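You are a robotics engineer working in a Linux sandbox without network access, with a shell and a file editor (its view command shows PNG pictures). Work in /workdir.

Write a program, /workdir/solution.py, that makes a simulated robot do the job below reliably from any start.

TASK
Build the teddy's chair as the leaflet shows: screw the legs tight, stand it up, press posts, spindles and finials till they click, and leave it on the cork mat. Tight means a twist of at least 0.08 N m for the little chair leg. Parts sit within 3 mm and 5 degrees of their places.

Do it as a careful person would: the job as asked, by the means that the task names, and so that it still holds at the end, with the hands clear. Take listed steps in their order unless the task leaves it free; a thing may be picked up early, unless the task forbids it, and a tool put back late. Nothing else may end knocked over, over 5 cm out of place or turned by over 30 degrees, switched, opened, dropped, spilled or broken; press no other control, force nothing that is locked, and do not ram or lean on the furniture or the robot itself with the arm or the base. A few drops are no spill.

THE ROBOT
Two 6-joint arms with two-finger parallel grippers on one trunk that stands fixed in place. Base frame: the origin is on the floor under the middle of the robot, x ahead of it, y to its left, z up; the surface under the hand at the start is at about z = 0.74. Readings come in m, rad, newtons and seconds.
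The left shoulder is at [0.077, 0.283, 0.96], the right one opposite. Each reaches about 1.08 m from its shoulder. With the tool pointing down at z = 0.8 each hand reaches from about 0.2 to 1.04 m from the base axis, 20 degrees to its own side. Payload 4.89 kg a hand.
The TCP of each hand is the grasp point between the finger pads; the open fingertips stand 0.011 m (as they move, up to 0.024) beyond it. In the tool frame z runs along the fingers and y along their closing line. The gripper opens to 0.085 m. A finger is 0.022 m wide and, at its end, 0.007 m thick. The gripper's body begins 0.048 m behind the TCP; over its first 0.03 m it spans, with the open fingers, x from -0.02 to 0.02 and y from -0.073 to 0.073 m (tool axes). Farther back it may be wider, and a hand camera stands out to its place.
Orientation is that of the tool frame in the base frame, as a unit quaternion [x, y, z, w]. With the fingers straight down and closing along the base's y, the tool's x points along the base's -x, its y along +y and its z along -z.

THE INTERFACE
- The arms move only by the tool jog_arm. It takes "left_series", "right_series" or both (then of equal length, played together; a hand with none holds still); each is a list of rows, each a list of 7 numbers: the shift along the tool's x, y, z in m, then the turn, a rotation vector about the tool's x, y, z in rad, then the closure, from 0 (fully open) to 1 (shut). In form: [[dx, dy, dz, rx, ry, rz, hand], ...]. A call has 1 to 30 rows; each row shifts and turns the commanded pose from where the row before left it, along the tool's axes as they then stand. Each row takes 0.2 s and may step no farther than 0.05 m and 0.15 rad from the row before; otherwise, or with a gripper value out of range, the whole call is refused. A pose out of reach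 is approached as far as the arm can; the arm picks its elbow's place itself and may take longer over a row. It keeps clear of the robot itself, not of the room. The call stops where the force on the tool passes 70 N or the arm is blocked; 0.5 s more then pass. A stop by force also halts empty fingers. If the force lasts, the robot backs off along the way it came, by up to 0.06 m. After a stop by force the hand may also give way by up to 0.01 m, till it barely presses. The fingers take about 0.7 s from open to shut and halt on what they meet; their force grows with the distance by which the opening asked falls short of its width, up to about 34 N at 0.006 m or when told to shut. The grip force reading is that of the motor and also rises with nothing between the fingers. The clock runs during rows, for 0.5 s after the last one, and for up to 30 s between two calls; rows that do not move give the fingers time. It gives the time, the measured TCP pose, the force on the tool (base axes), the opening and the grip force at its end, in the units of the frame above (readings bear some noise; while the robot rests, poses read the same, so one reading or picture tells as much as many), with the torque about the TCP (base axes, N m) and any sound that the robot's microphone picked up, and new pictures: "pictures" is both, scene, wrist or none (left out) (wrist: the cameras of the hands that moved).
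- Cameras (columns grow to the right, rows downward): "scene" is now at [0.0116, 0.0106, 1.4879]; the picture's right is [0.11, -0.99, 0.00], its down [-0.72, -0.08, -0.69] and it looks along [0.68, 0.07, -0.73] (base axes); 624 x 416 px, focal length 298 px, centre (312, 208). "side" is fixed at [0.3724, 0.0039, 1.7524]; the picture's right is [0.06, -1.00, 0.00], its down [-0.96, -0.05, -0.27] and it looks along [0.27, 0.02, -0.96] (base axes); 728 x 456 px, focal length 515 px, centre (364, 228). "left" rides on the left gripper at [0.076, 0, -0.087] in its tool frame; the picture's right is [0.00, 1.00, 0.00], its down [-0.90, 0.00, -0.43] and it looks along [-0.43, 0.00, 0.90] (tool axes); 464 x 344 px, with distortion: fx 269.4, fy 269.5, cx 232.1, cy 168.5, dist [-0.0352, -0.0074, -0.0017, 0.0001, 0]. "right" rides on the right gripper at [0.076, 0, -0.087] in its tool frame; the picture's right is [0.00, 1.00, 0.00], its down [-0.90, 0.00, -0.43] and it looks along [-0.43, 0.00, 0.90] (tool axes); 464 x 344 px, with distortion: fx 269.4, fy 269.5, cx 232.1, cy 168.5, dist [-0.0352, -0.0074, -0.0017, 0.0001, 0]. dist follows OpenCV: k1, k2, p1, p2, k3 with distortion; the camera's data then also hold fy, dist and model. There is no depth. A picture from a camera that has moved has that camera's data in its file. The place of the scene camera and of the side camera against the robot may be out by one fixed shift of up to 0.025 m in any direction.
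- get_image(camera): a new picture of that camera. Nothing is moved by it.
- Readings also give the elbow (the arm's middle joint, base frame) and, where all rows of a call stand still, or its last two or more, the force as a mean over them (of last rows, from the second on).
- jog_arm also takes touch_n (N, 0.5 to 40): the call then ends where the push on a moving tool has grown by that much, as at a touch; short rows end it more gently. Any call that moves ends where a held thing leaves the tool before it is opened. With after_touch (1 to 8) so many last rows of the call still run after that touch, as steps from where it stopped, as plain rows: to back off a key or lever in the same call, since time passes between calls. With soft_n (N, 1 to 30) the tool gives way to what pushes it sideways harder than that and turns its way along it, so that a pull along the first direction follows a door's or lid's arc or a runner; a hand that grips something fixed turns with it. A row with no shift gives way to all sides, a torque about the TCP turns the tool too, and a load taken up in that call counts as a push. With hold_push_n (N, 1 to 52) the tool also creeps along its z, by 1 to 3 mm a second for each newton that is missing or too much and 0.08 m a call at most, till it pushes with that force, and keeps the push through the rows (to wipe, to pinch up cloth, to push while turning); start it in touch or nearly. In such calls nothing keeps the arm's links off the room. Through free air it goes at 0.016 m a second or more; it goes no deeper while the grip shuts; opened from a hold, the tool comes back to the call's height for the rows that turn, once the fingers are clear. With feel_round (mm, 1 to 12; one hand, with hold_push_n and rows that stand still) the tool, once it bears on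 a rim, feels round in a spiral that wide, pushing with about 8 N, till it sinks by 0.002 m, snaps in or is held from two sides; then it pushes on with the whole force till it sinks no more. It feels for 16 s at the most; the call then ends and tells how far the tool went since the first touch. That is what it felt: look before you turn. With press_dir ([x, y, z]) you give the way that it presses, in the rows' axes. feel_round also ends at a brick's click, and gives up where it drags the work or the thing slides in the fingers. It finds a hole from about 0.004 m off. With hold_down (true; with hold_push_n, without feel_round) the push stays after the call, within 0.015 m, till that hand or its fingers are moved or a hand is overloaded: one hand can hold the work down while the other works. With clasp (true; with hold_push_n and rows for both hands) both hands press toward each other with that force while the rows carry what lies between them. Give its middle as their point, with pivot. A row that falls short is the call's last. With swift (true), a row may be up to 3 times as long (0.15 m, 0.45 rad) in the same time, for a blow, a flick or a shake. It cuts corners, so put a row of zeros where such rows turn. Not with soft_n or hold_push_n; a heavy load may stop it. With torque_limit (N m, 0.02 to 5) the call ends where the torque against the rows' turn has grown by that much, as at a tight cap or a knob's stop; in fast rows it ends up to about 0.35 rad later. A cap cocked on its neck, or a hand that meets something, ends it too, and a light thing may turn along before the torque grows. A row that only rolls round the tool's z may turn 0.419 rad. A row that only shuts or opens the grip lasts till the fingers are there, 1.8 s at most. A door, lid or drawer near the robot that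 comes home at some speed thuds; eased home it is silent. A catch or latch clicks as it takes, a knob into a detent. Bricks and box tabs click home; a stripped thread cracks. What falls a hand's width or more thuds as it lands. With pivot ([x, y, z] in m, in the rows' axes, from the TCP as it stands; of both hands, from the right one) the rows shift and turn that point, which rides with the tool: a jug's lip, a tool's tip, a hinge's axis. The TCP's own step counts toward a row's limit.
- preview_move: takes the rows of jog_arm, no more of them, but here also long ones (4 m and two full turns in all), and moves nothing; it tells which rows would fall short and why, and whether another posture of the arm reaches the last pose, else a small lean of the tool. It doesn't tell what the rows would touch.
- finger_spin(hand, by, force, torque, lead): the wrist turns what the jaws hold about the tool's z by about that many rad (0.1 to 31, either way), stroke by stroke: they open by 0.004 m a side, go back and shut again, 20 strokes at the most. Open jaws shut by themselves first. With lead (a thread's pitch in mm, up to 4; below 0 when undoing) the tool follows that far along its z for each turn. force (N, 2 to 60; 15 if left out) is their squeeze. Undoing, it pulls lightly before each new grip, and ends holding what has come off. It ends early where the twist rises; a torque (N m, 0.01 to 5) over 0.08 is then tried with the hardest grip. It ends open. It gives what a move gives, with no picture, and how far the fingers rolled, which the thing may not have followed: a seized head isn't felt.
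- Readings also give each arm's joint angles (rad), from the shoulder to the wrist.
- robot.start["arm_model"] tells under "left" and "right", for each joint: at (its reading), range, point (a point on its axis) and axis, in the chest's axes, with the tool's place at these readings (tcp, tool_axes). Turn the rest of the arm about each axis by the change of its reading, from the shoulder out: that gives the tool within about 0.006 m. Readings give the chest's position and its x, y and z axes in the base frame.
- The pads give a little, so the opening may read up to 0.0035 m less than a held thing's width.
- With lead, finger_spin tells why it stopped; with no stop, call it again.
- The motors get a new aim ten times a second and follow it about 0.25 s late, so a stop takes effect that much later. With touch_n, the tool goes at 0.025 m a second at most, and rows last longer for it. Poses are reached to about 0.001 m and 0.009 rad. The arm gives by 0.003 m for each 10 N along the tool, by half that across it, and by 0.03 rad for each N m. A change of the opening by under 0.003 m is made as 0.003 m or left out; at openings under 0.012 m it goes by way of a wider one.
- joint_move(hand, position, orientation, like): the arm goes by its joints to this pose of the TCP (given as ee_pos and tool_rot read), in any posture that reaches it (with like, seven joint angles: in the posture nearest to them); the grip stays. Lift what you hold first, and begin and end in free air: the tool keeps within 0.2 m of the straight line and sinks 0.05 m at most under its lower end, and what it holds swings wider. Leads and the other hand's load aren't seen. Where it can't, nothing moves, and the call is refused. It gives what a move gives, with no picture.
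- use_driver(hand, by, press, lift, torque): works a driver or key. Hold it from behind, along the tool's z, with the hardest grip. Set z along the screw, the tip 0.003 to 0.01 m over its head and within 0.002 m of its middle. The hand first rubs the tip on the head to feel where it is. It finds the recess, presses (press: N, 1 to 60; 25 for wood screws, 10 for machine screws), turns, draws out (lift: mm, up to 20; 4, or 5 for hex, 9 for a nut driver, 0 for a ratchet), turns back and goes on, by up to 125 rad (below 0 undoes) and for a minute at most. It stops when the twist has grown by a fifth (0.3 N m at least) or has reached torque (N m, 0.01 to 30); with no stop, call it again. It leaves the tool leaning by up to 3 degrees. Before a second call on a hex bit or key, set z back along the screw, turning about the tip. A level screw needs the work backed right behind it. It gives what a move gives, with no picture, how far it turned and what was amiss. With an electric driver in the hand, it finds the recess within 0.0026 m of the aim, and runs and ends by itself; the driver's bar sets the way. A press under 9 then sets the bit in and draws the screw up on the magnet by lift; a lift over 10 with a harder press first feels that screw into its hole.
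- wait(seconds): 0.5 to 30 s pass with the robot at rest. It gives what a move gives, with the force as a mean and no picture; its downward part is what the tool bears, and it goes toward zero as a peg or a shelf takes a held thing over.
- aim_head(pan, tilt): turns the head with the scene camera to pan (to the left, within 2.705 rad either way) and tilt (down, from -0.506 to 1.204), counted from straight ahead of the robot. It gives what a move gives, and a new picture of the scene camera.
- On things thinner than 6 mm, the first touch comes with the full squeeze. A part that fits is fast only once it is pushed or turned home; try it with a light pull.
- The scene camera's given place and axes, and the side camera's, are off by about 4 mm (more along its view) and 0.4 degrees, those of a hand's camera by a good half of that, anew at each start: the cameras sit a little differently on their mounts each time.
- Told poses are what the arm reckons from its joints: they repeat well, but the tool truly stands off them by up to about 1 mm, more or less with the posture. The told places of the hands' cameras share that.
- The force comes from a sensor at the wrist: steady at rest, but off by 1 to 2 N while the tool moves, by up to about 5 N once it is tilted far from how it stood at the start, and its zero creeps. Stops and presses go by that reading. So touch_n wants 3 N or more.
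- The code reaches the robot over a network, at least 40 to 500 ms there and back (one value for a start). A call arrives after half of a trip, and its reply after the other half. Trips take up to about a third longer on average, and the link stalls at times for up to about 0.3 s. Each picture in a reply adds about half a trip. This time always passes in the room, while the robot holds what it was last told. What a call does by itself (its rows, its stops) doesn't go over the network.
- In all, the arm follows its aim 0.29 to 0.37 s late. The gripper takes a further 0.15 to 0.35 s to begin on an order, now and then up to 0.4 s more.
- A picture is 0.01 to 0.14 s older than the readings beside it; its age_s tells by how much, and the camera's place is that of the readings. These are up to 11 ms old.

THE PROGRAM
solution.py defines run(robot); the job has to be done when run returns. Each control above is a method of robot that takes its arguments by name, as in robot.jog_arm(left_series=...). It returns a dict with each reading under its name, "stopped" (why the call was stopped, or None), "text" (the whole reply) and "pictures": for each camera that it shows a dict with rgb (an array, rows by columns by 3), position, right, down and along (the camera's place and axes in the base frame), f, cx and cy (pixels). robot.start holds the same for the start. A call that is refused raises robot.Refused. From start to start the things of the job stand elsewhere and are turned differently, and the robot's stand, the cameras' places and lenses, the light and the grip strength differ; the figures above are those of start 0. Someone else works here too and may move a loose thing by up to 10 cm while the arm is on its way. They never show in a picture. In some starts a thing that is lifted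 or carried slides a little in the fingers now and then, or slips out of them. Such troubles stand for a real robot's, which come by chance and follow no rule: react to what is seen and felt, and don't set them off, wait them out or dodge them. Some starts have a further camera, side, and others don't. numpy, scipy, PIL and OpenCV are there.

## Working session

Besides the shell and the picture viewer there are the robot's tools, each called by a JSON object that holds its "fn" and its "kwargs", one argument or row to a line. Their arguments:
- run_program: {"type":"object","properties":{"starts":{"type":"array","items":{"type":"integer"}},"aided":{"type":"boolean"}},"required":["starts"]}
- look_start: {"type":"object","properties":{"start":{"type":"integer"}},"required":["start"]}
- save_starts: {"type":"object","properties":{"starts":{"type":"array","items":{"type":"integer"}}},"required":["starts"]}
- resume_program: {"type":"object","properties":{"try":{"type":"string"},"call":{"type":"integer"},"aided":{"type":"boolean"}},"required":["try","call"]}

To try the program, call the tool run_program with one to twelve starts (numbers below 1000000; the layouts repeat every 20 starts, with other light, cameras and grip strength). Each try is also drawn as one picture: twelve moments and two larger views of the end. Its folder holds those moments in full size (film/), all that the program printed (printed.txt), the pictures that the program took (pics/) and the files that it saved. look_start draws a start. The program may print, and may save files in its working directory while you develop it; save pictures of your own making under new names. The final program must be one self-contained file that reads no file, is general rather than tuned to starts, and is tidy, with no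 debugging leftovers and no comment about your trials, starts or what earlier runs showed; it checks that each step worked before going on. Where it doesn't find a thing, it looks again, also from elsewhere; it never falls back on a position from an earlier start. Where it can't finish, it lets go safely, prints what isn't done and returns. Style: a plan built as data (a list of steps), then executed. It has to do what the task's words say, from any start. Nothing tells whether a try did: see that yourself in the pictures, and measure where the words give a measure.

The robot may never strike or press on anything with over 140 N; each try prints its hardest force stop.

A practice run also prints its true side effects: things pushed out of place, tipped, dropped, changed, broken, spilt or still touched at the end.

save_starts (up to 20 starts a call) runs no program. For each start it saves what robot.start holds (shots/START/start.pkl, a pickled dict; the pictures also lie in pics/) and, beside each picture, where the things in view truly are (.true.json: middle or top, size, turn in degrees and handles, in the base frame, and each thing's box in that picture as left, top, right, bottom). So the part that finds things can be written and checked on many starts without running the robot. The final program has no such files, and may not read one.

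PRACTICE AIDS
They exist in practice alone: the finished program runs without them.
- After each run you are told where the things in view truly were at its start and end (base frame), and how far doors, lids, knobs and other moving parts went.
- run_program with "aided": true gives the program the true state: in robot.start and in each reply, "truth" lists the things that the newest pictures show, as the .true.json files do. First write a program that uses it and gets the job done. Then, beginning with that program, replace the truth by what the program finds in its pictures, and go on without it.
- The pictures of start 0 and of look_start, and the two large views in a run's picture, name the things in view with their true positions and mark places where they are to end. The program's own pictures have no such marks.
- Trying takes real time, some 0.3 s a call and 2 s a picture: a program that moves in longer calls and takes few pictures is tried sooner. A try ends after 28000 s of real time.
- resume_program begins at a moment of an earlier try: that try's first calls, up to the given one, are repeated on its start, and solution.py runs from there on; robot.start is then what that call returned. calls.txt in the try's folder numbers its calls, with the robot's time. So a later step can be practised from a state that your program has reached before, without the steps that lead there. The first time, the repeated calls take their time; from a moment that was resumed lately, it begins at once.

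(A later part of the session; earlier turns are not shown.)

```bash
cd /workdir && cat dev/p1_vision.py
```

```text
"""Builds the teddy's chair with two arms, guided by the hand cameras and the wrist sensors."""

import itertools
import re
from collections import namedtuple
from functools import cached_property, lru_cache

import cv2
import numpy as np
from scipy.ndimage import gaussian_filter1d, map_coordinates
from scipy.optimize import least_squares
from scipy.spatial.distance import cdist
from scipy.spatial.transform import Rotation

MM = 0.001
UP = np.array([0.0, 0.0, 1.0])


class Trouble(Exception):
    """A step did not work."""


def check(condition, complaint):
    if not condition:
        raise Trouble(complaint)


# ---------------------------------------------------------------- geometry

def turn(axis, degrees):
    return Rotation.from_euler(axis, degrees, degrees=True).as_matrix()


def unit(vectors):
    return vectors / np.linalg.norm(vectors, axis=-1, keepdims=True)


def mm(*values):
    return np.array(values, float) * MM


def wrap(degrees, period=360.0):
    return (degrees + period / 2) % period - period / 2


class Frame:
    """A place and a set of axes; calling it takes local points to the outer frame."""

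    def __init__(self, origin=(0.0, 0.0, 0.0), axes=np.eye(3)):
        self.origin = np.array(origin, float)
        self.axes = np.array(axes, float)

    @classmethod
    def level(cls, origin, yaw=0.0):
        return cls(origin, turn("z", yaw))

    def __call__(self, points):
        return np.asarray(points, float) @ self.axes.T + self.origin

    def __matmul__(self, other):
        return Frame(self(other.origin), self.axes @ other.axes)

    def __repr__(self):
        return f"{np.round(self.origin / MM, 1)} mm, yaw {self.yaw:.2f}, tilt {self.tilt:.2f}"

    def local(self, points):
        return (np.asarray(points, float) - self.origin) @ self.axes

    def inverse(self):
        return Frame(-self.origin @ self.axes, self.axes.T)

    def shifted(self, shift):
        return Frame(self.origin + shift, self.axes)

    def raised(self, height):
        return self.shifted(UP * height)

    def at_height(self, z):
        return self.raised(z - self.origin[2])

    def turned(self, axis, degrees):
        return Frame(self.origin, self.axes @ turn(axis, degrees))

    def backed(self, distance):
        return self.shifted(-distance * self.axes[:, 2])

    def angle_to(self, other):
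        return np.degrees(Rotation.from_matrix(self.axes.T @ other.axes).magnitude())

    def distance_to(self, other):
        return np.linalg.norm(self.origin - other.origin)

    @property
    def yaw(self):
        return np.degrees(np.arctan2(-self.axes[0, 1], self.axes[1, 1]))

    @property
    def tilt(self):
        return np.degrees(np.arccos(np.clip(self.axes[2, 2], -1, 1)))


def pointing_down(yaw=0.0, pitch=0.0):
    """Tool axes with the camera looking toward yaw and the fingers swung that way by pitch."""
    return turn("z", yaw) @ turn("y", 180 - pitch)


# ---------------------------------------------------------------- pictures

CAMERA_PLACE = mm(76, 0, -87)
CAMERA_AXES = np.array([[0, 1, 0], [-0.90254, 0, -0.43061], [-0.43061, 0, 0.90254]]).T
GAZE = turn("y", -19.5) @ UP
RED = np.array([1.0, 0.0, 0.0])
WARM = np.array([1.0, 0.0, -1.0])


def outlook(point, yaw, pitch, distance):
    """The tool's frame from which its camera sees the point at this distance, clear of the fingers."""
    axes = pointing_down(yaw, pitch)
    return Frame(point - axes @ (CAMERA_PLACE + distance * GAZE), axes)


class View:
    """A picture with its camera. A hand camera's view also knows the tool and its opening."""

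    def __init__(self, picture, tool=None, mount=None, opening=None):
        self.rgb = np.asarray(picture["rgb"], np.float32)
        self.focal = np.array([picture["f"], picture.get("fy", picture["f"])])
        self.centre = np.array([picture["cx"], picture["cy"]])
        self.lens = np.array(picture.get("dist", np.zeros(5)), float)
        axes = np.array([picture[key] for key in ("right", "down", "along")], float).T
        self.camera = Frame(picture["position"], Rotation.from_matrix(axes).as_matrix())
        self.tool, self.opening = None, opening
        if tool is not None:
            self.tool = Frame(tool.origin, self.camera.axes @ CAMERA_AXES.T)
            self.camera = self.tool @ mount

    def project(self, points, camera=None):
        local = (camera or self.camera).local(points)
        depth = np.maximum(local[..., 2], 1e-6)
        x, y = np.clip(local[..., 0] / depth, -2, 2), np.clip(local[..., 1] / depth, -2, 2)
        k1, k2, p1, p2, k3 = self.lens
        square = x * x + y * y
        gain = 1 + np.minimum(square, 2) * (k1 + np.minimum(square, 2) * (k2 + k3))
        bent = np.stack([x * gain + 2 * p1 * x * y + p2 * (square + 2 * x * x),
                         y * gain + p1 * (square + 2 * y * y) + 2 * p2 * x * y], axis=-1)
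        return self.centre + self.focal * bent

    def colours(self, points):
        pixels = self.project(points)
        where = [pixels[..., 1], pixels[..., 0]]
        return np.stack([map_coordinates(self.rgb[..., c], where, order=1, mode="nearest")
                         for c in range(3)], axis=-1)

    def shows(self, points, margin=2):
        """Whether the points lie in the picture and are not behind the fingers."""
        pixels = self.project(points)
        size = np.array(self.rgb.shape[1::-1]) - 1
        seen = np.all((pixels >= margin) & (pixels <= size - margin), axis=-1)
        if self.tool is None:
            return seen
        eye = self.tool.local(self.camera.origin)
        ray = self.tool.local(points) - eye
        for face in mm(13, 0, -13):
            share = (face - eye[0]) / np.minimum(ray[..., 0], -1e-6)
            side = np.abs(eye[1] + share * ray[..., 1]) - self.opening / 2
            back = 27 * MM - (eye[2] + share * ray[..., 2])
            seen &= ~((share < 1) & (back > 0) & (side > -2 * MM) & (side < 12 * MM + 0.7 * back))
        return seen

    def rays(self, pixels):
        matrix = np.array([[self.focal[0], 0, self.centre[0]], [0, self.focal[1], self.centre[1]], [0, 0, 1]])
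        flat = cv2.undistortPoints(np.array(pixels, float).reshape(-1, 1, 2), matrix, self.lens)[:, 0]
        return unit(np.c_[flat, np.ones(len(flat))] @ self.camera.axes.T).reshape(*np.shape(pixels)[:-1], 3)

    @cached_property
    def clear(self):
        """For each pixel, whether it shows the room and not the fingers."""
        rows, columns = np.indices(self.rgb.shape[:2])
        return self.shows(self.camera.origin + 0.3 * self.rays(np.stack([columns, rows], axis=-1)))

    @cached_property
    def edges(self):
        """For each pixel a complex number: up to 1 at a clear edge, at twice its normal's angle."""
        logs = cv2.GaussianBlur(np.log(self.rgb + 16), (0, 0), 0.8)
        slope = np.gradient(logs, axis=1) + 1j * np.gradient(logs, axis=0)
        field = np.sum(slope ** 2, axis=-1) / (np.sum(np.abs(slope) ** 2, axis=-1) + 0.03 ** 2) * self.clear
        return cv2.GaussianBlur(field.real, (0, 0), 0.7) + 1j * cv2.GaussianBlur(field.imag, (0, 0), 0.7)

    def pixel_size(self, points):
        return np.linalg.norm(points - self.camera.origin, axis=-1) / self.focal[0]


class Map:
    """A view redrawn from straight above, true to scale in the plane of its centre."""

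    def __init__(self, view, centre, half, cell):
        self.cell = cell
        counts = np.round(np.broadcast_to(half, 2) / cell).astype(int)
        x, y = np.mgrid[-counts[0]:counts[0] + 1, -counts[1]:counts[1] + 1] * cell
        self.points = centre + np.stack([x, y, np.zeros_like(x)], axis=-1)
        self.rgb = view.colours(self.points)
        self.seen = view.shows(self.points)

    def blurred(self, image, width):
        return cv2.GaussianBlur(np.asarray(image, np.float32), (0, 0), width / self.cell)


def tints(rgb):
    """Blue and green against red, on a log scale: shade hardly changes them."""
    logs = np.log(rgb + 6.0)
    return logs[..., 2] - logs[..., 0], logs[..., 1] - logs[..., 0]


def match_rectangle(chart, mask, size):
    """The level frame of the rectangle that best covers the mask, and the share it fills."""
    image = np.where(chart.seen, np.where(mask, 1.0, -1.0), 0.0).astype(np.float32)
    reach = int((np.hypot(*size) / 2 + 20 * MM) / chart.cell)
    x, y = np.mgrid[-reach:reach + 1, -reach:reach + 1] * chart.cell
    best = (-np.inf, None)
    for yaw in np.arange(-90, 90, 3.0):
        cos, sin = np.cos(np.radians(yaw)), np.sin(np.radians(yaw))
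        outside = np.maximum(np.abs(x * cos + y * sin) - size[0] / 2,
                             np.abs(y * cos - x * sin) - size[1] / 2)
        inner, rim = outside < 0, (outside >= 0) & (outside < 15 * MM)
        kernel = (inner / inner.sum() - 0.5 * rim / rim.sum()).astype(np.float32)
        score = cv2.filter2D(image, -1, kernel, borderType=cv2.BORDER_CONSTANT)
        peak = np.unravel_index(np.argmax(score), score.shape)
        if score[peak] > best[0]:
            best = (score[peak], Frame.level(chart.points[peak], yaw))
    return best[1], (best[0] + 0.5) / 2


# ---------------------------------------------------------------- shapes

# Points on an outline. The key is the colour mix that drops on the outer side; without a key
# any change of colour counts.
Edges = namedtuple("Edges", "points tangents outward key")


def only(edges, keep):
    return Edges(*(column[keep] for column in edges[:3]), edges.key)


def placed_edges(shape, frame, eye):
    return [Edges(frame(edges.points), edges.tangents @ frame.axes.T, edges.outward @ frame.axes.T, edges.key)
            for edges in shape.edges(frame.local(eye))]


def box_distance(excess):
    """The signed distance from a box, given how far points lie beyond its sides."""
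    return np.linalg.norm(np.maximum(excess, 0), axis=-1) + np.minimum(excess.max(axis=-1), 0)


class Board:
    """A flat piece. Corners are x, y, radius, anticlockwise; holes and bores are x, y, radius.

    Holes show as dark spots, while the room is seen through bores. Pegs are shapes with frames.
    """

    def __init__(self, corners, bottom, top, holes=(), bores=(), pegs=(), key=None, spacing=4 * MM):
        self.bottom, self.top = bottom, top
        self.centre = UP * (bottom + top) / 2
        self.half = np.r_[corners[:, :2].max(axis=0), (top - bottom) / 2]
        self.rounding = corners[:2, 2]
        self.holes, self.bores, self.pegs, self.key = holes, bores, pegs, key
        middles = corners[:, :2] - np.sign(corners[:, :2]) * corners[:, 2:]
        rim = []
        for k, radius in enumerate(corners[:, 2]):
            start = np.arctan2(*np.sign(corners[k, 1::-1])) - np.pi / 4
            for angle in np.arange(start, start + np.pi / 2, spacing / radius):
                normal = np.array([np.cos(angle), np.sin(angle)])
                rim.append([*middles[k] + radius * normal, top, *normal, 0])
            normal = np.array([-np.sin(start), np.cos(start)])
            first, last = (middles[n % 4] + corners[n % 4, 2] * normal for n in (k, k + 1))
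            for share in np.arange(0, 1, spacing / np.linalg.norm(last - first)):
                rim.append([*first + share * (last - first), top, *normal, 0])
        self.rim, self.normals = np.split(np.array(rim), 2, axis=1)
        self.side = self.rim[self.normals[:, 1] > 1e-6][:, :2].T
        self.side = self.side[:, np.argsort(self.side[0])]

    @staticmethod
    def ring(x, y, radius, z, key):
        angles = np.linspace(0, 2 * np.pi, int(6 * radius / MM), endpoint=False)
        radial = np.c_[np.cos(angles), np.sin(angles), np.zeros(len(angles))]
        return Edges([x, y, z] + radius * radial, np.cross(UP, radial), -radial, key)

    def edges(self, eye):
        points = self.rim.copy()
        points[np.sum((eye - points) * self.normals, axis=1) > 0, 2] = self.bottom
        found = [Edges(points, np.cross(UP, self.normals), self.normals, self.key)]
        found += [self.ring(*hole, self.top, RED) for hole in self.holes]
        for bore in self.bores:
            upper, lower = (self.ring(*bore, z, None) for z in (self.top, self.bottom))
            found.append(only(upper, np.sum((eye - upper.points) * upper.outward, axis=1) < 0))
            found.append(lower)
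        for peg in self.pegs:
            found += placed_edges(*peg, eye)
        return found

    def distance(self, points):
        excess = np.abs(points - self.centre) - self.half
        radius = np.where(points[..., 0] > 0, *self.rounding)
        beside = box_distance(excess[..., :2] + radius[..., None]) - radius
        return box_distance(np.stack([beside, excess[..., 2]], axis=-1))

    def holds(self, points, margin):
        x, y, z = np.moveaxis(points, -1, 0)
        inside = (np.abs(y) < np.interp(x, *self.side, -1, -1) + margin)
        inside &= (z > self.bottom - margin) & (z < self.top + margin)
        for across, along, bore in self.bores:
            inside &= np.hypot(x - across, y - along) > bore - margin
        return inside


class Lathe:
    """A turned piece. The profile lists height and radius from the bottom up."""

    def __init__(self, profile, spacing=2.5 * MM):
        self.heights, self.radii = np.transpose(profile)
        self.bottom, self.top, self.spacing = self.heights[0], self.heights[-1], spacing
        self.centre = UP * (self.bottom + self.top) / 2
        self.half = np.array([self.radii.max(), self.radii.max(), (self.top - self.bottom) / 2])
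        path = np.array([[self.bottom, 0], *profile, [self.top, 0]])
        along = np.r_[0, np.cumsum(np.linalg.norm(np.diff(path, axis=0), axis=1))]
        fine = np.arange(0, along[-1], 0.02 * MM)
        z, r = (gaussian_filter1d(np.interp(fine, along, column), 20) for column in path.T)
        lean = np.arctan2(-np.gradient(r), np.gradient(z))
        effort = (0.7 * fine + 30 * MM * np.r_[0, np.cumsum(np.abs(np.diff(lean)))]) / spacing
        picks = np.searchsorted(effort, np.arange(1, effort[-1] - 1))
        self.path = z[picks], r[picks], lean[picks]

    def edges(self, eye):
        z, r, lean = self.path
        cosine = (r + np.tan(lean) * (z - eye[2])) / np.hypot(*eye[:2])
        k = np.tile(np.flatnonzero(np.abs(cosine) < 1), 2)
        angle = np.arctan2(eye[1], eye[0]) + np.arccos(cosine[k]) * np.repeat([1, -1], len(k) // 2)
        radial = np.c_[np.cos(angle), np.sin(angle), np.zeros(len(k))]
        points = r[k, None] * radial + z[k, None] * UP
        outward = np.cos(lean[k, None]) * radial + np.sin(lean[k, None]) * UP
        spread = np.unique(np.round(points / self.spacing), axis=0, return_index=True)[1]
        return [only(Edges(points, np.cross(outward, unit(points - eye)), outward, None), spread)]

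    def distance(self, points):
        x, y, z = np.moveaxis(points - self.centre, -1, 0)
        return box_distance(np.stack([np.hypot(x, y), np.abs(z)], axis=-1) - self.half[1:])

    def holds(self, points, margin):
        radius = np.interp(points[..., 2], self.heights, self.radii + margin, 0, 0)
        return np.hypot(points[..., 0], points[..., 1]) < radius


class Model:
    """Shapes at their frames, and blinds: solids in the base frame that hide what lies behind them."""

    SIGHT = np.r_[mm(*np.arange(-14, 14, 0.7)), mm(*np.arange(14, 240, 3))]

    def __init__(self, members, blinds=(), groups=slice(None)):
        self.members, self.blinds, self.groups = list(members), list(blinds), groups

    @classmethod
    def of(cls, shape, blinds=(), groups=slice(None)):
        return cls([(shape, Frame())], blinds, groups)

    def outline(self, frame, eye):
        """The Edges, in the model's frame, that are seen from eye when it stands at this frame."""
        eye, solids = frame.local(eye), self.members + [(shape, frame.inverse() @ at) for shape, at in self.blinds]
        return [only(edges, ~self.hidden(edges, eye, solids, own)) for own, member in enumerate(self.members)
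                for edges in placed_edges(*member, eye)[self.groups]]

    def hidden(self, edges, eye, solids, own):
        starts, rays = edges.points + 0.4 * MM * edges.outward, unit(eye - edges.points)
        hidden = np.zeros(len(starts), bool)
        for k, (shape, frame) in enumerate(solids):
            behind = k == own and isinstance(shape, Lathe)
            sight = self.SIGHT if behind else self.SIGHT[self.SIGHT > 0]
            near = meets(shape, frame.local(starts), rays @ frame.axes, 2 * MM)
            lines = frame.local(starts[near])[:, None] + sight[:, None] * (rays[near] @ frame.axes)[:, None]
            hidden[near] |= shape.holds(lines, 0.0 if k == own else 0.6 * MM).any(axis=1)
        return hidden


def meets(shape, starts, rays, margin=0.0):
    """Whether rays from these starts pass through the box round the shape."""
    rays = np.where(np.abs(rays) < 1e-9, 1e-9, rays)
    middle, half = (shape.centre - starts) / rays, (shape.half + margin) / np.abs(rays)
    return np.maximum((middle - half).max(axis=-1), 0) < (middle + half).min(axis=-1)


def in_sight(solids, points, eye, margin=0.0):
    """Whether none of the solids stands between eye and the points."""
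    rays = eye - points
    return ~np.any([meets(shape, frame.local(points), rays @ frame.axes, margin) for shape, frame in solids], axis=0)


def clearance(solids, points, radii=0.0):
    """The least room between balls about the points and the solids, which are shapes with frames."""
    return min((np.min(shape.distance(frame.local(points)) - radii) for shape, frame in solids), default=1.0)


# ---------------------------------------------------------------- finding shapes in pictures

Fit = namedtuple("Fit", "frame share shares")
SHIFT = (0, 1)
LEVEL = (0, 1, 5)
FLOATING = (0, 1, 2, 5)


def grid(*spans, step):
    """All shifts up to the given spans along x, y and z."""
    lines = [np.arange(-int(span / step), int(span / step) + 1) * step for span in spans]
    return np.stack(np.meshgrid(*lines), axis=-1).reshape(-1, 3)


def rate_outline(views, model, frame, shifts):
    """For each shift of the frame, how well the outline runs along edges of the views: 0 to 1."""
    total = 0.0
    for view in views:
        edges = model.outline(frame, view.camera.origin)
        points = frame(np.concatenate([e.points for e in edges]))
        tangents = np.concatenate([e.tangents for e in edges]) @ frame.axes.T
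        run = (view.project(points + MM * tangents) - view.project(points)) @ [1, 1j]
        pixels = np.rint(view.project(points + shifts[:, None])).astype(int)
        columns, rows = np.moveaxis(np.clip(pixels, 0, np.array(view.rgb.shape[1::-1]) - 1), -1, 0)
        total += np.mean(-(view.edges[rows, columns] * np.exp(-2j * np.angle(run))).real, axis=1)
    return total / len(views)


def search_outline(views, model, frames, shifts):
    """The best of the frames with the best of the shifts, and its rating."""
    ratings = np.array([rate_outline(views, model, frame, shifts) for frame in frames])
    k, n = np.unravel_index(np.argmax(ratings), ratings.shape)
    return frames[k].shifted(shifts[n]), ratings[k, n]


def find_level(views, model, guess, span, turning, free=LEVEL):
    """Fits a thing that stands level within span and turning (degrees) of the guess."""
    frames = [guess @ Frame.level((0, 0, 0), yaw) for yaw in np.arange(-(turning // 2), turning // 2 + 1) * 2]
    frame, _ = search_outline(views, model, frames, grid(span, span, 0, step=max(1.5 * MM, span / 40)))
    return fit_outline(views, model, frame, free if turning else SHIFT, reaches=(3, 2, 1.2))


def measure_edges(view, frame, edges, reach):
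    """For each edge point: its place, the way across it, and the offset and strength found."""
    points = frame(edges.points)
    across = unit(np.cross(points - view.camera.origin, edges.tangents @ frame.axes.T))
    across *= np.sign(np.sum(across * (edges.outward @ frame.axes.T), axis=1))[:, None]
    pixel = view.pixel_size(points)
    count = int(np.ceil(3 * reach / view.pixel_size(frame.origin))) + 2
    step = (reach / (count - 2))
    line = points[:, None] + np.arange(-count - 4, count + 5)[:, None] * step * across[:, None]
    slope = -gaussian_filter1d(view.colours(line), 1.5, axis=1, order=1)[:, 4:-4]
    slope = np.linalg.norm(slope, axis=-1) if edges.key is None else slope @ edges.key
    peak = 1 + np.argmax(slope[:, 1:-1], axis=1)
    low, mid, high = (slope[np.arange(len(peak)), peak + k] for k in (-1, 0, 1))
    bend = np.minimum(low - 2 * mid + high, -1e-6)
    offset = (peak - count + np.clip((low - high) / (2 * bend), -1, 1)) * step
    strength = np.where((mid >= low) & (mid >= high), mid * pixel / step, 0)
    seen = view.shows(line[:, count + 4 + np.array([-4, 0, 4])]).all(axis=1)
    return points, across, offset, strength, pixel, seen


def fit_outline(views, model, frame, free=LEVEL, reaches=(4, 2, 1.2), faint=3.0):
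    """Moves frame along and about the free axes (0-2, 3-5) until the model lies on edges."""
    free = list(free)
    for reach in mm(*reaches):
        found = [(k, measure_edges(view, frame, edges, reach)) for view in views
                 for k, edges in enumerate(model.outline(frame, view.camera.origin))]
        group = np.concatenate([np.full(len(m[0]), k) for k, m in found])
        points, across, offset, strength, pixel, seen = (
            np.concatenate(column) for column in zip(*(m for _, m in found)))
        usable = seen & (strength > faint)
        motion = np.c_[across, np.cross(points - frame.origin, across)]
        motion = np.c_[motion[:, :3] @ frame.axes, motion[:, 3:] @ frame.axes][:, free]
        swell = np.eye(found[-1][0] + 1)[group]
        design, wanted = np.c_[motion, swell] / pixel[:, None], offset / pixel
        prior = np.diag([1 / (10 * MM) if axis < 3 else 1 / 0.1 for axis in free]
                        + [1 / (0.15 * MM)] * swell.shape[1])
        change = np.zeros(design.shape[1])
        for width in np.geomspace(max(reach / np.median(pixel), 0.6), 0.4, 8):
            weight = usable / (1 + ((wanted - design @ change) / width) ** 2) ** 2
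            normal = design.T @ (design * weight[:, None]) + prior ** 2
            change = np.linalg.solve(normal, design.T @ (weight * wanted))
        twist = np.zeros(6)
        twist[free] = change[:len(free)]
        frame = frame @ Frame(twist[:3], Rotation.from_rotvec(twist[3:]).as_matrix())
    good = usable & (np.abs(wanted - design @ change) < 0.8)
    shares = (good @ swell) / np.maximum(seen @ swell, 0.5 * swell.sum(axis=0) + 0.1)
    return Fit(frame, good.sum() / max(seen.sum(), 0.3 * len(seen), 1), shares)
```

```bash
cd /workdir && cat dev/p2_arm.py dev/p3_parts.py
```

```text
# ---------------------------------------------------------------- arms

FULL_OPENING = 85 * MM
FINGER_REACH = 24 * MM
ARM_LENGTH = 0.817
WRIST_ASIDE, WRIST_BEHIND, WRIST_ABOVE = 0.127, 0.1, 0.242
ROLL_RANGE = 168
GIVE = 0.3 * MM

# Twist is the last joint's turn from its middle in degrees, spare how much farther the arm could
# stretch, and joints are the middles of the wrist's housings.
Posture = namedtuple("Posture", "twist spare joints")


@lru_cache
def hand_balls(opening):
    """Middles and radii of balls that cover the hand at this opening, in the tool's frame."""
    balls = [mm(0, 0, -z, 42) for z in (95, 125, 155, 185)] + [mm(45, 0, -100, 22), mm(76, 0, -95, 28)]
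    for back, thick, wide, radius in mm((0, 11, 7, 1), (10, 9, 8, 4), (20, 9, 13, 4), (32, 13, 29, 4),
                                        (42, 18, 47, 4), (55, 18, 53, 4), (70, 18, 58, 4), (88, 18, 61, 4)):
        wide = min(wide + opening / 2, 71 * MM)
        sides = [np.linspace(-half, half, int(half / (6 * MM)) + 2) for half in (thick, wide)]
        balls += [[x, y, FINGER_REACH - back, radius] for x, y in itertools.product(*sides)]
    return np.array(balls)[:, :3], np.array(balls)[:, 3]


def gap_between(tool, opening, other_tool, other_opening):
    """The room between two hands."""
    (points, radii), (others, other_radii) = hand_balls(opening), hand_balls(other_opening)
    return np.min(cdist(tool(points), other_tool(others)) - radii[:, None] - other_radii)


class Body:
    """The robot, with the newest readings and the clicks heard so far."""

    def __init__(self, robot):
        self.robot = robot
        self.readings = robot.start
        self.clicks = 0

    def do(self, control, **arguments):
        try:
            reply = getattr(self.robot, control)(**arguments)
        except self.robot.Refused as refusal:
            raise Trouble(f"{control} was refused: {refusal}") from refusal
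        if "time_s" in reply:
            self.readings = reply
        self.clicks += len(re.findall(r"heard:.*(?:snap|click)", reply["text"]))
        return reply


class Arm:
    """One arm. While it carries a part or has the chair, held is that thing's frame in the tool's."""

    def __init__(self, body, side):
        self.body, self.side = body, side
        self.sign = 1 if side == "left" else -1
        self.closure = float(np.clip(1 - self.opening / FULL_OPENING, 0, 1))
        self.mount = Frame(CAMERA_PLACE, CAMERA_AXES)
        self.base = np.array([0.06, self.sign * 0.42, 0.96])
        self.load, self.held, self.has_chair = None, None, False

    def reading(self, name):
        return np.array(self.body.readings[f"{self.side}_{name}"], float)

    @property
    def tool(self):
        return Frame(self.reading("ee_pos"), Rotation.from_quat(self.reading("tool_rot")).as_matrix())

    @property
    def opening(self):
        return float(self.reading("gripper_width"))

    @property
    def roll(self):
        """How far the last joint stands from its middle, as a turn about the tool's z."""
        return -self.sign * self.reading("joint angles")[6]

    def bearing(self, point):
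        """The tool's yaw over this point with the last joint in its middle."""
        x, y, _ = np.moveaxis(point - self.base, -1, 0)
        return np.degrees(np.arctan2(y, x) + self.sign * np.arcsin(WRIST_ASIDE / np.hypot(x, y)))

    def posture(self, frame):
        """How the arm stands, elbow up, with the tool at this frame. The origin may be many points."""
        wrist = frame.backed(WRIST_ABOVE).origin
        heading = np.radians(self.bearing(wrist))
        side = np.stack([-np.sin(heading), np.cos(heading), 0 * heading], axis=-1)
        spoke = unit(np.cross(frame.axes[:, 2], side))
        knuckle = wrist - WRIST_BEHIND * spoke
        forearm = knuckle + self.sign * WRIST_ASIDE * side
        x, y, _ = np.moveaxis(-spoke @ frame.axes, -1, 0)
        return Posture(np.degrees(np.arctan2(y, x)), ARM_LENGTH - np.linalg.norm(forearm - self.base, axis=-1),
                       (wrist, knuckle, forearm))

    def spare_reach(self, points):
        """How much farther the arm could stretch with the tool pointing down at these points."""
        return self.posture(Frame(points, pointing_down())).spare

    def reaches(self, frame, twist=ROLL_RANGE):
        posture = self.posture(frame)
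        return abs(posture.twist) < twist and posture.spare > 8 * MM

    def within_reach(self, frame, spare=8 * MM):
        """The frame, drawn toward the arm's base as far as needed."""
        inward = unit((self.base - frame.origin) * [1, 1, 0])
        while self.posture(frame).spare < spare:
            frame = frame.shifted(inward * 2 * MM)
        return frame

    def room(self, solids, frame, opening, shifts=np.zeros((1, 3))):
        """The least room that the solids leave the hand and the forearm at this frame, so shifted."""
        points, radii = hand_balls(opening)
        wrist, knuckle, forearm = self.posture(frame).joints
        way = forearm - self.base
        bend = np.sqrt(max(0, ARM_LENGTH ** 2 - way @ way)) / 2
        elbow = self.base + way / 2 + bend * unit(np.cross(way, np.cross(UP, way)))
        joints = np.r_[np.linspace(wrist, knuckle, 3), np.linspace(knuckle, forearm, 3), np.linspace(forearm, elbow, 9)]
        points, radii = np.r_[frame(points), joints], np.r_[radii, [60 * MM] * len(joints)]
        return clearance(solids, points + shifts[:, None], radii)

    def row(self, shift=(0, 0, 0), spin=(0, 0, 0)):
        return [*map(float, shift), *map(float, spin), self.closure]

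    def rows(self, start, end, pace=0.045, swing=0.14):
        shift = end.origin - start.origin
        spin = Rotation.from_matrix(start.axes.T @ end.axes).as_rotvec()
        count = int(max(1, np.ceil(np.linalg.norm(shift) / pace), np.ceil(np.linalg.norm(spin) / swing)))
        step = Rotation.from_rotvec(spin / count).as_matrix()
        rows, axes = [], start.axes
        for _ in range(count):
            rows.append(self.row(shift @ axes / count, spin / count))
            axes = axes @ step
        return rows

    def rolling(self, angle):
        count = max(1, int(np.ceil(abs(angle) / 0.41)))
        return [self.row(spin=(0, 0, angle / count))] * count

    def play(self, rows, **options):
        for first in range(0, len(rows), 30):
            reply = self.body.do("jog_arm", **{f"{self.side}_series": rows[first:first + 30]}, **options)
            if reply["stopped"]:
                break
        check("left the tool" not in reply["text"], f"the {self.side} hand lost what it held")
        return reply

    def move(self, *targets, pace=0.045, swing=0.14):
        """Through free air by way of the targets; the last must be reached."""
        rows, start = [], self.tool
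        for target in targets:
            rows += self.rows(start, target, pace, swing)
            start = target
        for _ in range(3):
            stop = self.play(rows)["stopped"]
            check(not stop, f"the {self.side} arm met something: {stop}")
            if not self.is_at(start):
                self.play([self.row()] * 3)
            if self.is_at(start):
                return
            rows = self.rows(self.tool, start, pace, swing)
        raise Trouble(f"the {self.side} arm does not reach {start.origin.round(3)}")

    def rest(self):
        self.body.do("wait", seconds=1.0)

    def is_at(self, target):
        return self.tool.distance_to(target) < 4 * MM and self.tool.angle_to(target) < 1.5

    def travel(self, target, height):
        """Up to height, across and down to target, turning the wrist the way its joint allows."""
        tool = self.tool
        start, end = (f if f.origin[2] > height - MM else self.within_reach(f.at_height(height))
                      for f in (tool, target))
        yaws = [self.bearing(f.origin) + self.posture(f).twist for f in (start, end)]
        middle = Frame((start.origin + end.origin) / 2, pointing_down(np.mean(yaws)))
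        stops = [start, *([middle] if abs(yaws[1] - yaws[0]) > 130 else []), end]
        self.move(*[b for a, b in zip([tool] + stops, stops)
                    if min(a.distance_to(b), b.distance_to(target)) > MM or b is middle], target)

    def settle(self, target, point=(0, 0, 0), tolerance=0.6 * MM, tries=5):
        """Creeps on until the given point of the tool stands over its target."""
        for _ in range(tries):
            tool = self.tool
            miss = target(point) - tool(point)
            lean = Rotation.from_matrix(tool.axes.T @ target.axes).as_rotvec()
            lean[np.degrees(np.abs(lean)) < 0.45] = 0
            trace("settle", miss / MM, np.degrees(lean))
            if np.hypot(*miss[:2]) < tolerance and abs(miss[2]) < MM and not lean.any():
                return
            axes = tool.axes @ Rotation.from_rotvec(0.7 * lean).as_matrix()
            self.play(self.rows(tool, Frame(tool(point) + 0.7 * miss - axes @ point, axes)))

    def slide(self, shift, pace, **options):
        """A straight shift of the commanded pose, in base axes."""
        tool = self.tool
        return self.play(self.rows(tool, tool.shifted(shift), pace), **options)

    def creep_to(self, target, touch=5, pace=4 * MM):
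        """Slowly to the target; tells whether it touched something on the way."""
        return bool(self.play(self.rows(self.tool, target, pace), touch_n=touch)["stopped"])

    def back_off(self, distance):
        self.slide(-distance * self.tool.axes[:, 2], 20 * MM)

    def lower_to(self, z, touch=4, pace=1.5 * MM):
        """Straight down to this height; tells whether it touched something on the way."""
        return bool(self.slide(UP * (z - self.tool.origin[2]), pace, touch_n=touch)["stopped"])

    def upward_force(self, shift=0.0):
        """The mean upward force on the tool at rest, after a small step along the tool."""
        self.play([self.row((0, 0, shift))] + [self.row()] * 3)
        return self.reading("mean force")[2]

    def push(self, force):
        self.play([self.row()] * 6, hold_push_n=force)

    def ease_off(self, free):
        """Rises until the upward force is back near what it was in free air."""
        for _ in range(4):
            load = self.reading("force")[2] - free
            if load < 3:
                break
            self.slide(UP * load * GIVE, 3 * MM)

    def aim_opening(self, opening):
        """Sets the opening that the next rows ask for."""
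        self.closure = float(np.clip(1 - opening / FULL_OPENING, 0, 1))

    def grip(self, opening):
        self.aim_opening(opening)
        self.play([self.row()])
        return self.opening

    def take_hold(self, part, frame, grip):
        """Notes how the part, which stood at frame, sits now that the fingers have centred it."""
        held = grip.inverse()
        held.origin[::2] = self.tool.local(frame.origin)[::2]
        self.load, self.held = part, part.kind.likest(held, part.kind.grip.inverse())
        part.hand, part.lost = self.side, False

    @property
    def is_empty(self):
        return self.opening < 3 * MM

    def holds_properly(self):
        return self.load.kind.is_usual(self.held.inverse())

    def swing_to(self, target, like):
        """By the joints to target, in the posture nearest to the given angles."""
        reply = self.body.do("joint_move", hand=self.side, position=target.origin.tolist(), like=like,
                             orientation=Rotation.from_matrix(target.axes).as_quat().tolist())
        check(not reply["stopped"], f"the {self.side} arm met something: {reply['stopped']}")

    def look(self):
        reply = self.play([self.row()], pictures="wrist")
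        return View(reply["pictures"][self.side], self.tool, self.mount, self.opening)


# ---------------------------------------------------------------- the kit

TABLE = 0.74
MAT_TOP = TABLE + 4 * MM
TRAY_TOP = TABLE + 20 * MM
MAT_SIZE = mm(206, 246)
TRAY_SIZE = mm(250, 190)


def rectangle(size, radius):
    return np.array([[x * size[0] / 2, y * size[1] / 2, radius] for x, y in ((1, 1), (-1, 1), (-1, -1), (1, -1))])


MAT = Board(rectangle(MAT_SIZE, MM), TABLE - MAT_TOP, 0.0, spacing=6 * MM)
TABLE_TOP = Board(rectangle(mm(4000, 4000), MM), TABLE - 0.1, TABLE, spacing=1.0)
FINGER = Board(rectangle(mm(22, 8), MM), -20 * MM, FINGER_REACH)
HAND_SHAPE = Lathe(mm((-300, 100), (0, 100)), spacing=50 * MM)
LEAFLET = Board(rectangle(mm(200, 480), MM), 0.0, 0.2, spacing=1.0)
LEAFLET_FROM_MAT = mm(290, 20, 0)
TRAY = Board(rectangle(TRAY_SIZE, 8 * MM), TABLE - TRAY_TOP, 0.0, key=-WARM, spacing=5 * MM)

# The seat's frame lies on whichever face is up, with x toward the chair's back.
SEAT_THICKNESS = 18 * MM
SEAT_CORNERS = mm([80, 85, 22], [-80, 85, 36], [-80, -85, 36], [80, -85, 22])
LEG_HOLES = mm([-42, 48, 3], [42, -48, 3], [-42, -48, 3], [42, 48, 3])
BACK_HOLES = mm([58, -66, 5.5], [58, 66, 5.5])
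FRONT_HOLES = mm([-35, -66, 5.5], [-35, 66, 5.5])
SPINDLE_HOLES = mm([58, -32, 3.5], [58, 0, 3.5], [58, 32, 3.5])
OTHER_FACE = Frame(-UP * SEAT_THICKNESS, turn("x", 180))
SEAT_UNDERSIDE = Board(SEAT_CORNERS, -SEAT_THICKNESS, 0.0, LEG_HOLES, spacing=6 * MM)
SEAT_FACE = Board(SEAT_CORNERS, -SEAT_THICKNESS, 0.0, [*BACK_HOLES, *FRONT_HOLES, *SPINDLE_HOLES], spacing=6 * MM)

POST_FOOT = [(-12, 3.2), (-8.5, 5), (0, 5), (0, 8.5), (4, 8.5), (10, 7), (24, 8.8), (45, 6.1), (53, 8.5), (60, 8.5)]
POST_HEAD = [(110, 6), (125, 6), (125, 4), (136.5, 4), (140, 2.5)]
ARMREST_HEIGHT, RAIL_HEIGHT, RAIL_THICKNESS = mm(60, 125, 26)
BIG_HOLE = mm(51.5, 0, 0)

LEG_SHAPE = Lathe(mm((-9, 3), (0, 3), (0, 10), (4, 9.8), (11, 8.2), (15, 10), (17.5, 10.2), (22, 8.7), (32, 9.6),
                     (45, 11.2), (55, 10.4), (66, 8.7), (76, 7.9), (79.5, 10.3), (83, 8.3), (88, 9.4), (125, 6.6)))
LEG_COLLAR_SHAPE = Lathe(np.c_[LEG_SHAPE.heights, LEG_SHAPE.radii][:8], 0.8 * MM)
BACK_POST_SHAPE = Lathe(mm(*POST_FOOT, (60, 6), *POST_HEAD))
POST_HEAD_SHAPE = Lathe(mm(*POST_HEAD), spacing=0.5 * MM)
ARM_POST_SHAPE = Lathe(mm(*POST_FOOT, (60, 4), (66.5, 4), (70, 2.5)), spacing=2 * MM)
SPINDLE_SHAPE = Lathe(mm((-12, 1.6), (-9, 3), (0, 3), (0, 5), (38, 6.2), (102, 4.8), (125, 4.5), (125, 3), (130.5, 3),
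                         (133.5, 1.5)))
FINIAL_SHAPE = Lathe(mm((0, 8), (4, 8), (6, 6), (11, 8.9), (15, 9.3), (19.5, 8), (23, 4.6), (24.5, 1.5)), MM)
ARMREST_SHAPE = Board(mm([64.5, 11.2, 10], [-64.5, 13.7, 12], [-64.5, -13.7, 12], [64.5, -11.2, 10]), 0.0, 10 * MM,
                      holes=mm([-41.5, 0, 4.5]), bores=mm([51.5, 0, 6.5]), spacing=3 * MM)
RAIL_PEGS = [(Lathe(mm((0, 3), (6.5, 3), (8, 2)), 1.5 * MM), Frame(mm(x, 0, 26))) for x in (-66, 66)]
RAIL_SHAPE = Board(rectangle(mm(168, 18), 6 * MM), 0.0, RAIL_THICKNESS, pegs=RAIL_PEGS, spacing=3 * MM)


class Kind:
    """A sort of part; the measures are given in mm.

    Hold is the TCP's height over its foot in the usual grip, which has the camera on its +x side.
    Width is what the jaws read there, and lead the height over its place at which it first meets
    the chair. Spots are places along its length to take it by when it lies.
    """

    def __init__(self, name, shape, hold, width, lead, spots):
        self.name, self.shape, self.spots = name, shape, mm(*spots)
        self.hold, self.width, self.lead = mm(hold, width, lead)
        self.grip = Frame(UP * self.hold, pointing_down(180))
        self.round = isinstance(shape, Lathe)
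        self.lengthwise = np.eye(3)[np.argmax(shape.half)]
        self.middle, self.length = shape.centre @ self.lengthwise, 2 * shape.half.max()
        self.stands = shape.bottom == 0

    def spun(self, axis, degrees):
        """The part turned about its middle, in its own frame."""
        axes = turn(axis, degrees)
        return Frame(self.shape.centre - axes @ self.shape.centre, axes)

    def likenesses(self):
        """Turns that leave the part the same."""
        if self.round:
            return [self.spun("z", yaw) for yaw in (0, 180, 90, -90)]
        return [Frame(), self.spun("z" if self.shape.pegs else "x", 180)]

    def likest(self, frame, wanted):
        """Of the frames that put the part as this one does, the one that is turned most like wanted."""
        if self.round:
            (a, b, _), (c, d, _), _ = frame.axes.T @ wanted.axes
            return frame.turned("z", np.degrees(np.arctan2(c - b, a + d)))
        return min((frame @ likeness for likeness in self.likenesses()), key=wanted.angle_to)

    def is_usual(self, grip):
        """Whether the part can be fitted when the tool has this frame in the part's."""
        usual = self.grip.inverse()
        miss = self.grip @ self.likest(grip.inverse(), usual)
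        return miss.angle_to(Frame()) < 10 and np.all(np.abs(miss.origin) < 5 * MM + 25 * MM * self.lengthwise)

    @cached_property
    def reversals(self):
        """Turns that leave the part nearly the same."""
        return [Frame(), self.spun("y", 180)]

    def line(self, count=12):
        """Points from end to end along its middle."""
        return self.shape.centre + np.linspace(-1, 1, count)[:, None] * self.lengthwise * self.shape.half

    def extent(self, frame):
        """How low and how high it reaches when it is at this frame."""
        reach = np.abs(frame.axes[2]) * self.shape.half
        reach = np.hypot(*reach[:2]) + reach[2] if self.round else reach.sum()
        return frame(self.shape.centre)[2] + np.array([-reach, reach])

    def nearest_side(self, direction):
        """The way out of its long side or its top that is nearest to this one, in its own frame."""
        if self.round and direction[2] < 0.9:
            return unit(direction * [1, 1, 0])
        k = 1 + np.argmax(np.abs(direction[1:]))
        return np.eye(3)[k] * np.sign(direction[k])


LEG = Kind("leg", LEG_SHAPE, 85, 20.4, 9, (10, 25, 42, 65, 85, 110))
BACK_POST = Kind("back post", BACK_POST_SHAPE, 97, 11.6, 12, (2, 14, 24, 52, 75, 97, 118))
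ARM_POST = Kind("short post", ARM_POST_SHAPE, 42, 16.5, 12, (0, 24, 55))
ARMREST = Kind("armrest", ARMREST_SHAPE, 22, 25.5, 80, (-50, -25, 0, 25, 50))
SPINDLE = Kind("spindle", SPINDLE_SHAPE, 92, 10.6, 12, (10, 25, 42, 70, 95, 115))
RAIL = Kind("top rail", RAIL_SHAPE, 28, 17.7, 15, (-46, -20, 0, 20, 46))
FINIAL = Kind("finial", FINIAL_SHAPE, 26, 18.2, 8, (-6, 15))


class Part:
    """A part with its slot in the frame of its tray and its home in the frame of the seat.

    Stray is where it was last known to be, if not in its slot.
    """

    def __init__(self, kind, tray, slot, home):
        self.kind, self.tray, self.hand = kind, tray, tray
        self.slot, self.home = (Frame.level(mm(*pose[:3]), pose[3]) for pose in (slot, home))
        self.stray = None
        self.lost = self.fitted = False


def kit():
    """All parts in the leaflet's order; slots and homes are x, y, z in mm and a yaw."""
    return [
        Part(LEG, "left", (20, 55, 0, 180), (-42, 48, 0, 180)),
        Part(LEG, "left", (20, -10, 0, 180), (42, -48, 0, 180)),
        Part(LEG, "left", (85, -10, 0, 180), (-42, -48, 0, 180)),
        Part(LEG, "left", (85, 55, 0, 180), (42, 48, 0, 180)),
        Part(BACK_POST, "right", (90, 60, 0, 180), (58, -66, 0, 0)),
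        Part(BACK_POST, "right", (90, -60, 0, 180), (58, 66, 0, 0)),
        Part(ARM_POST, "right", (-25, 60, 0, 180), (-35, -66, 0, -90)),
        Part(ARM_POST, "right", (-25, -60, 0, 180), (-35, 66, 0, 90)),
        Part(ARMREST, "left", (-45, 20, 8, 90), (6.5, 66, 60, 0)),
        Part(ARMREST, "left", (45, -68, 8, 0), (6.5, -66, 60, 0)),
        Part(SPINDLE, "right", (33, 60, 0, 180), (58, -32, 0, 90)),
        Part(SPINDLE, "right", (33, -60, 0, 180), (58, 0, 0, 90)),
        Part(SPINDLE, "right", (60, 0, 0, 180), (58, 32, 0, 90)),
        Part(RAIL, "right", (-90, 0, 0, 90), (58, 0, 125, 90)),
        Part(FINIAL, "left", (-98, -45, 0, 180), (58, 66, 151, 0)),
        Part(FINIAL, "left", (-98, 45, 0, 180), (58, -66, 151, 0)),
    ]
```

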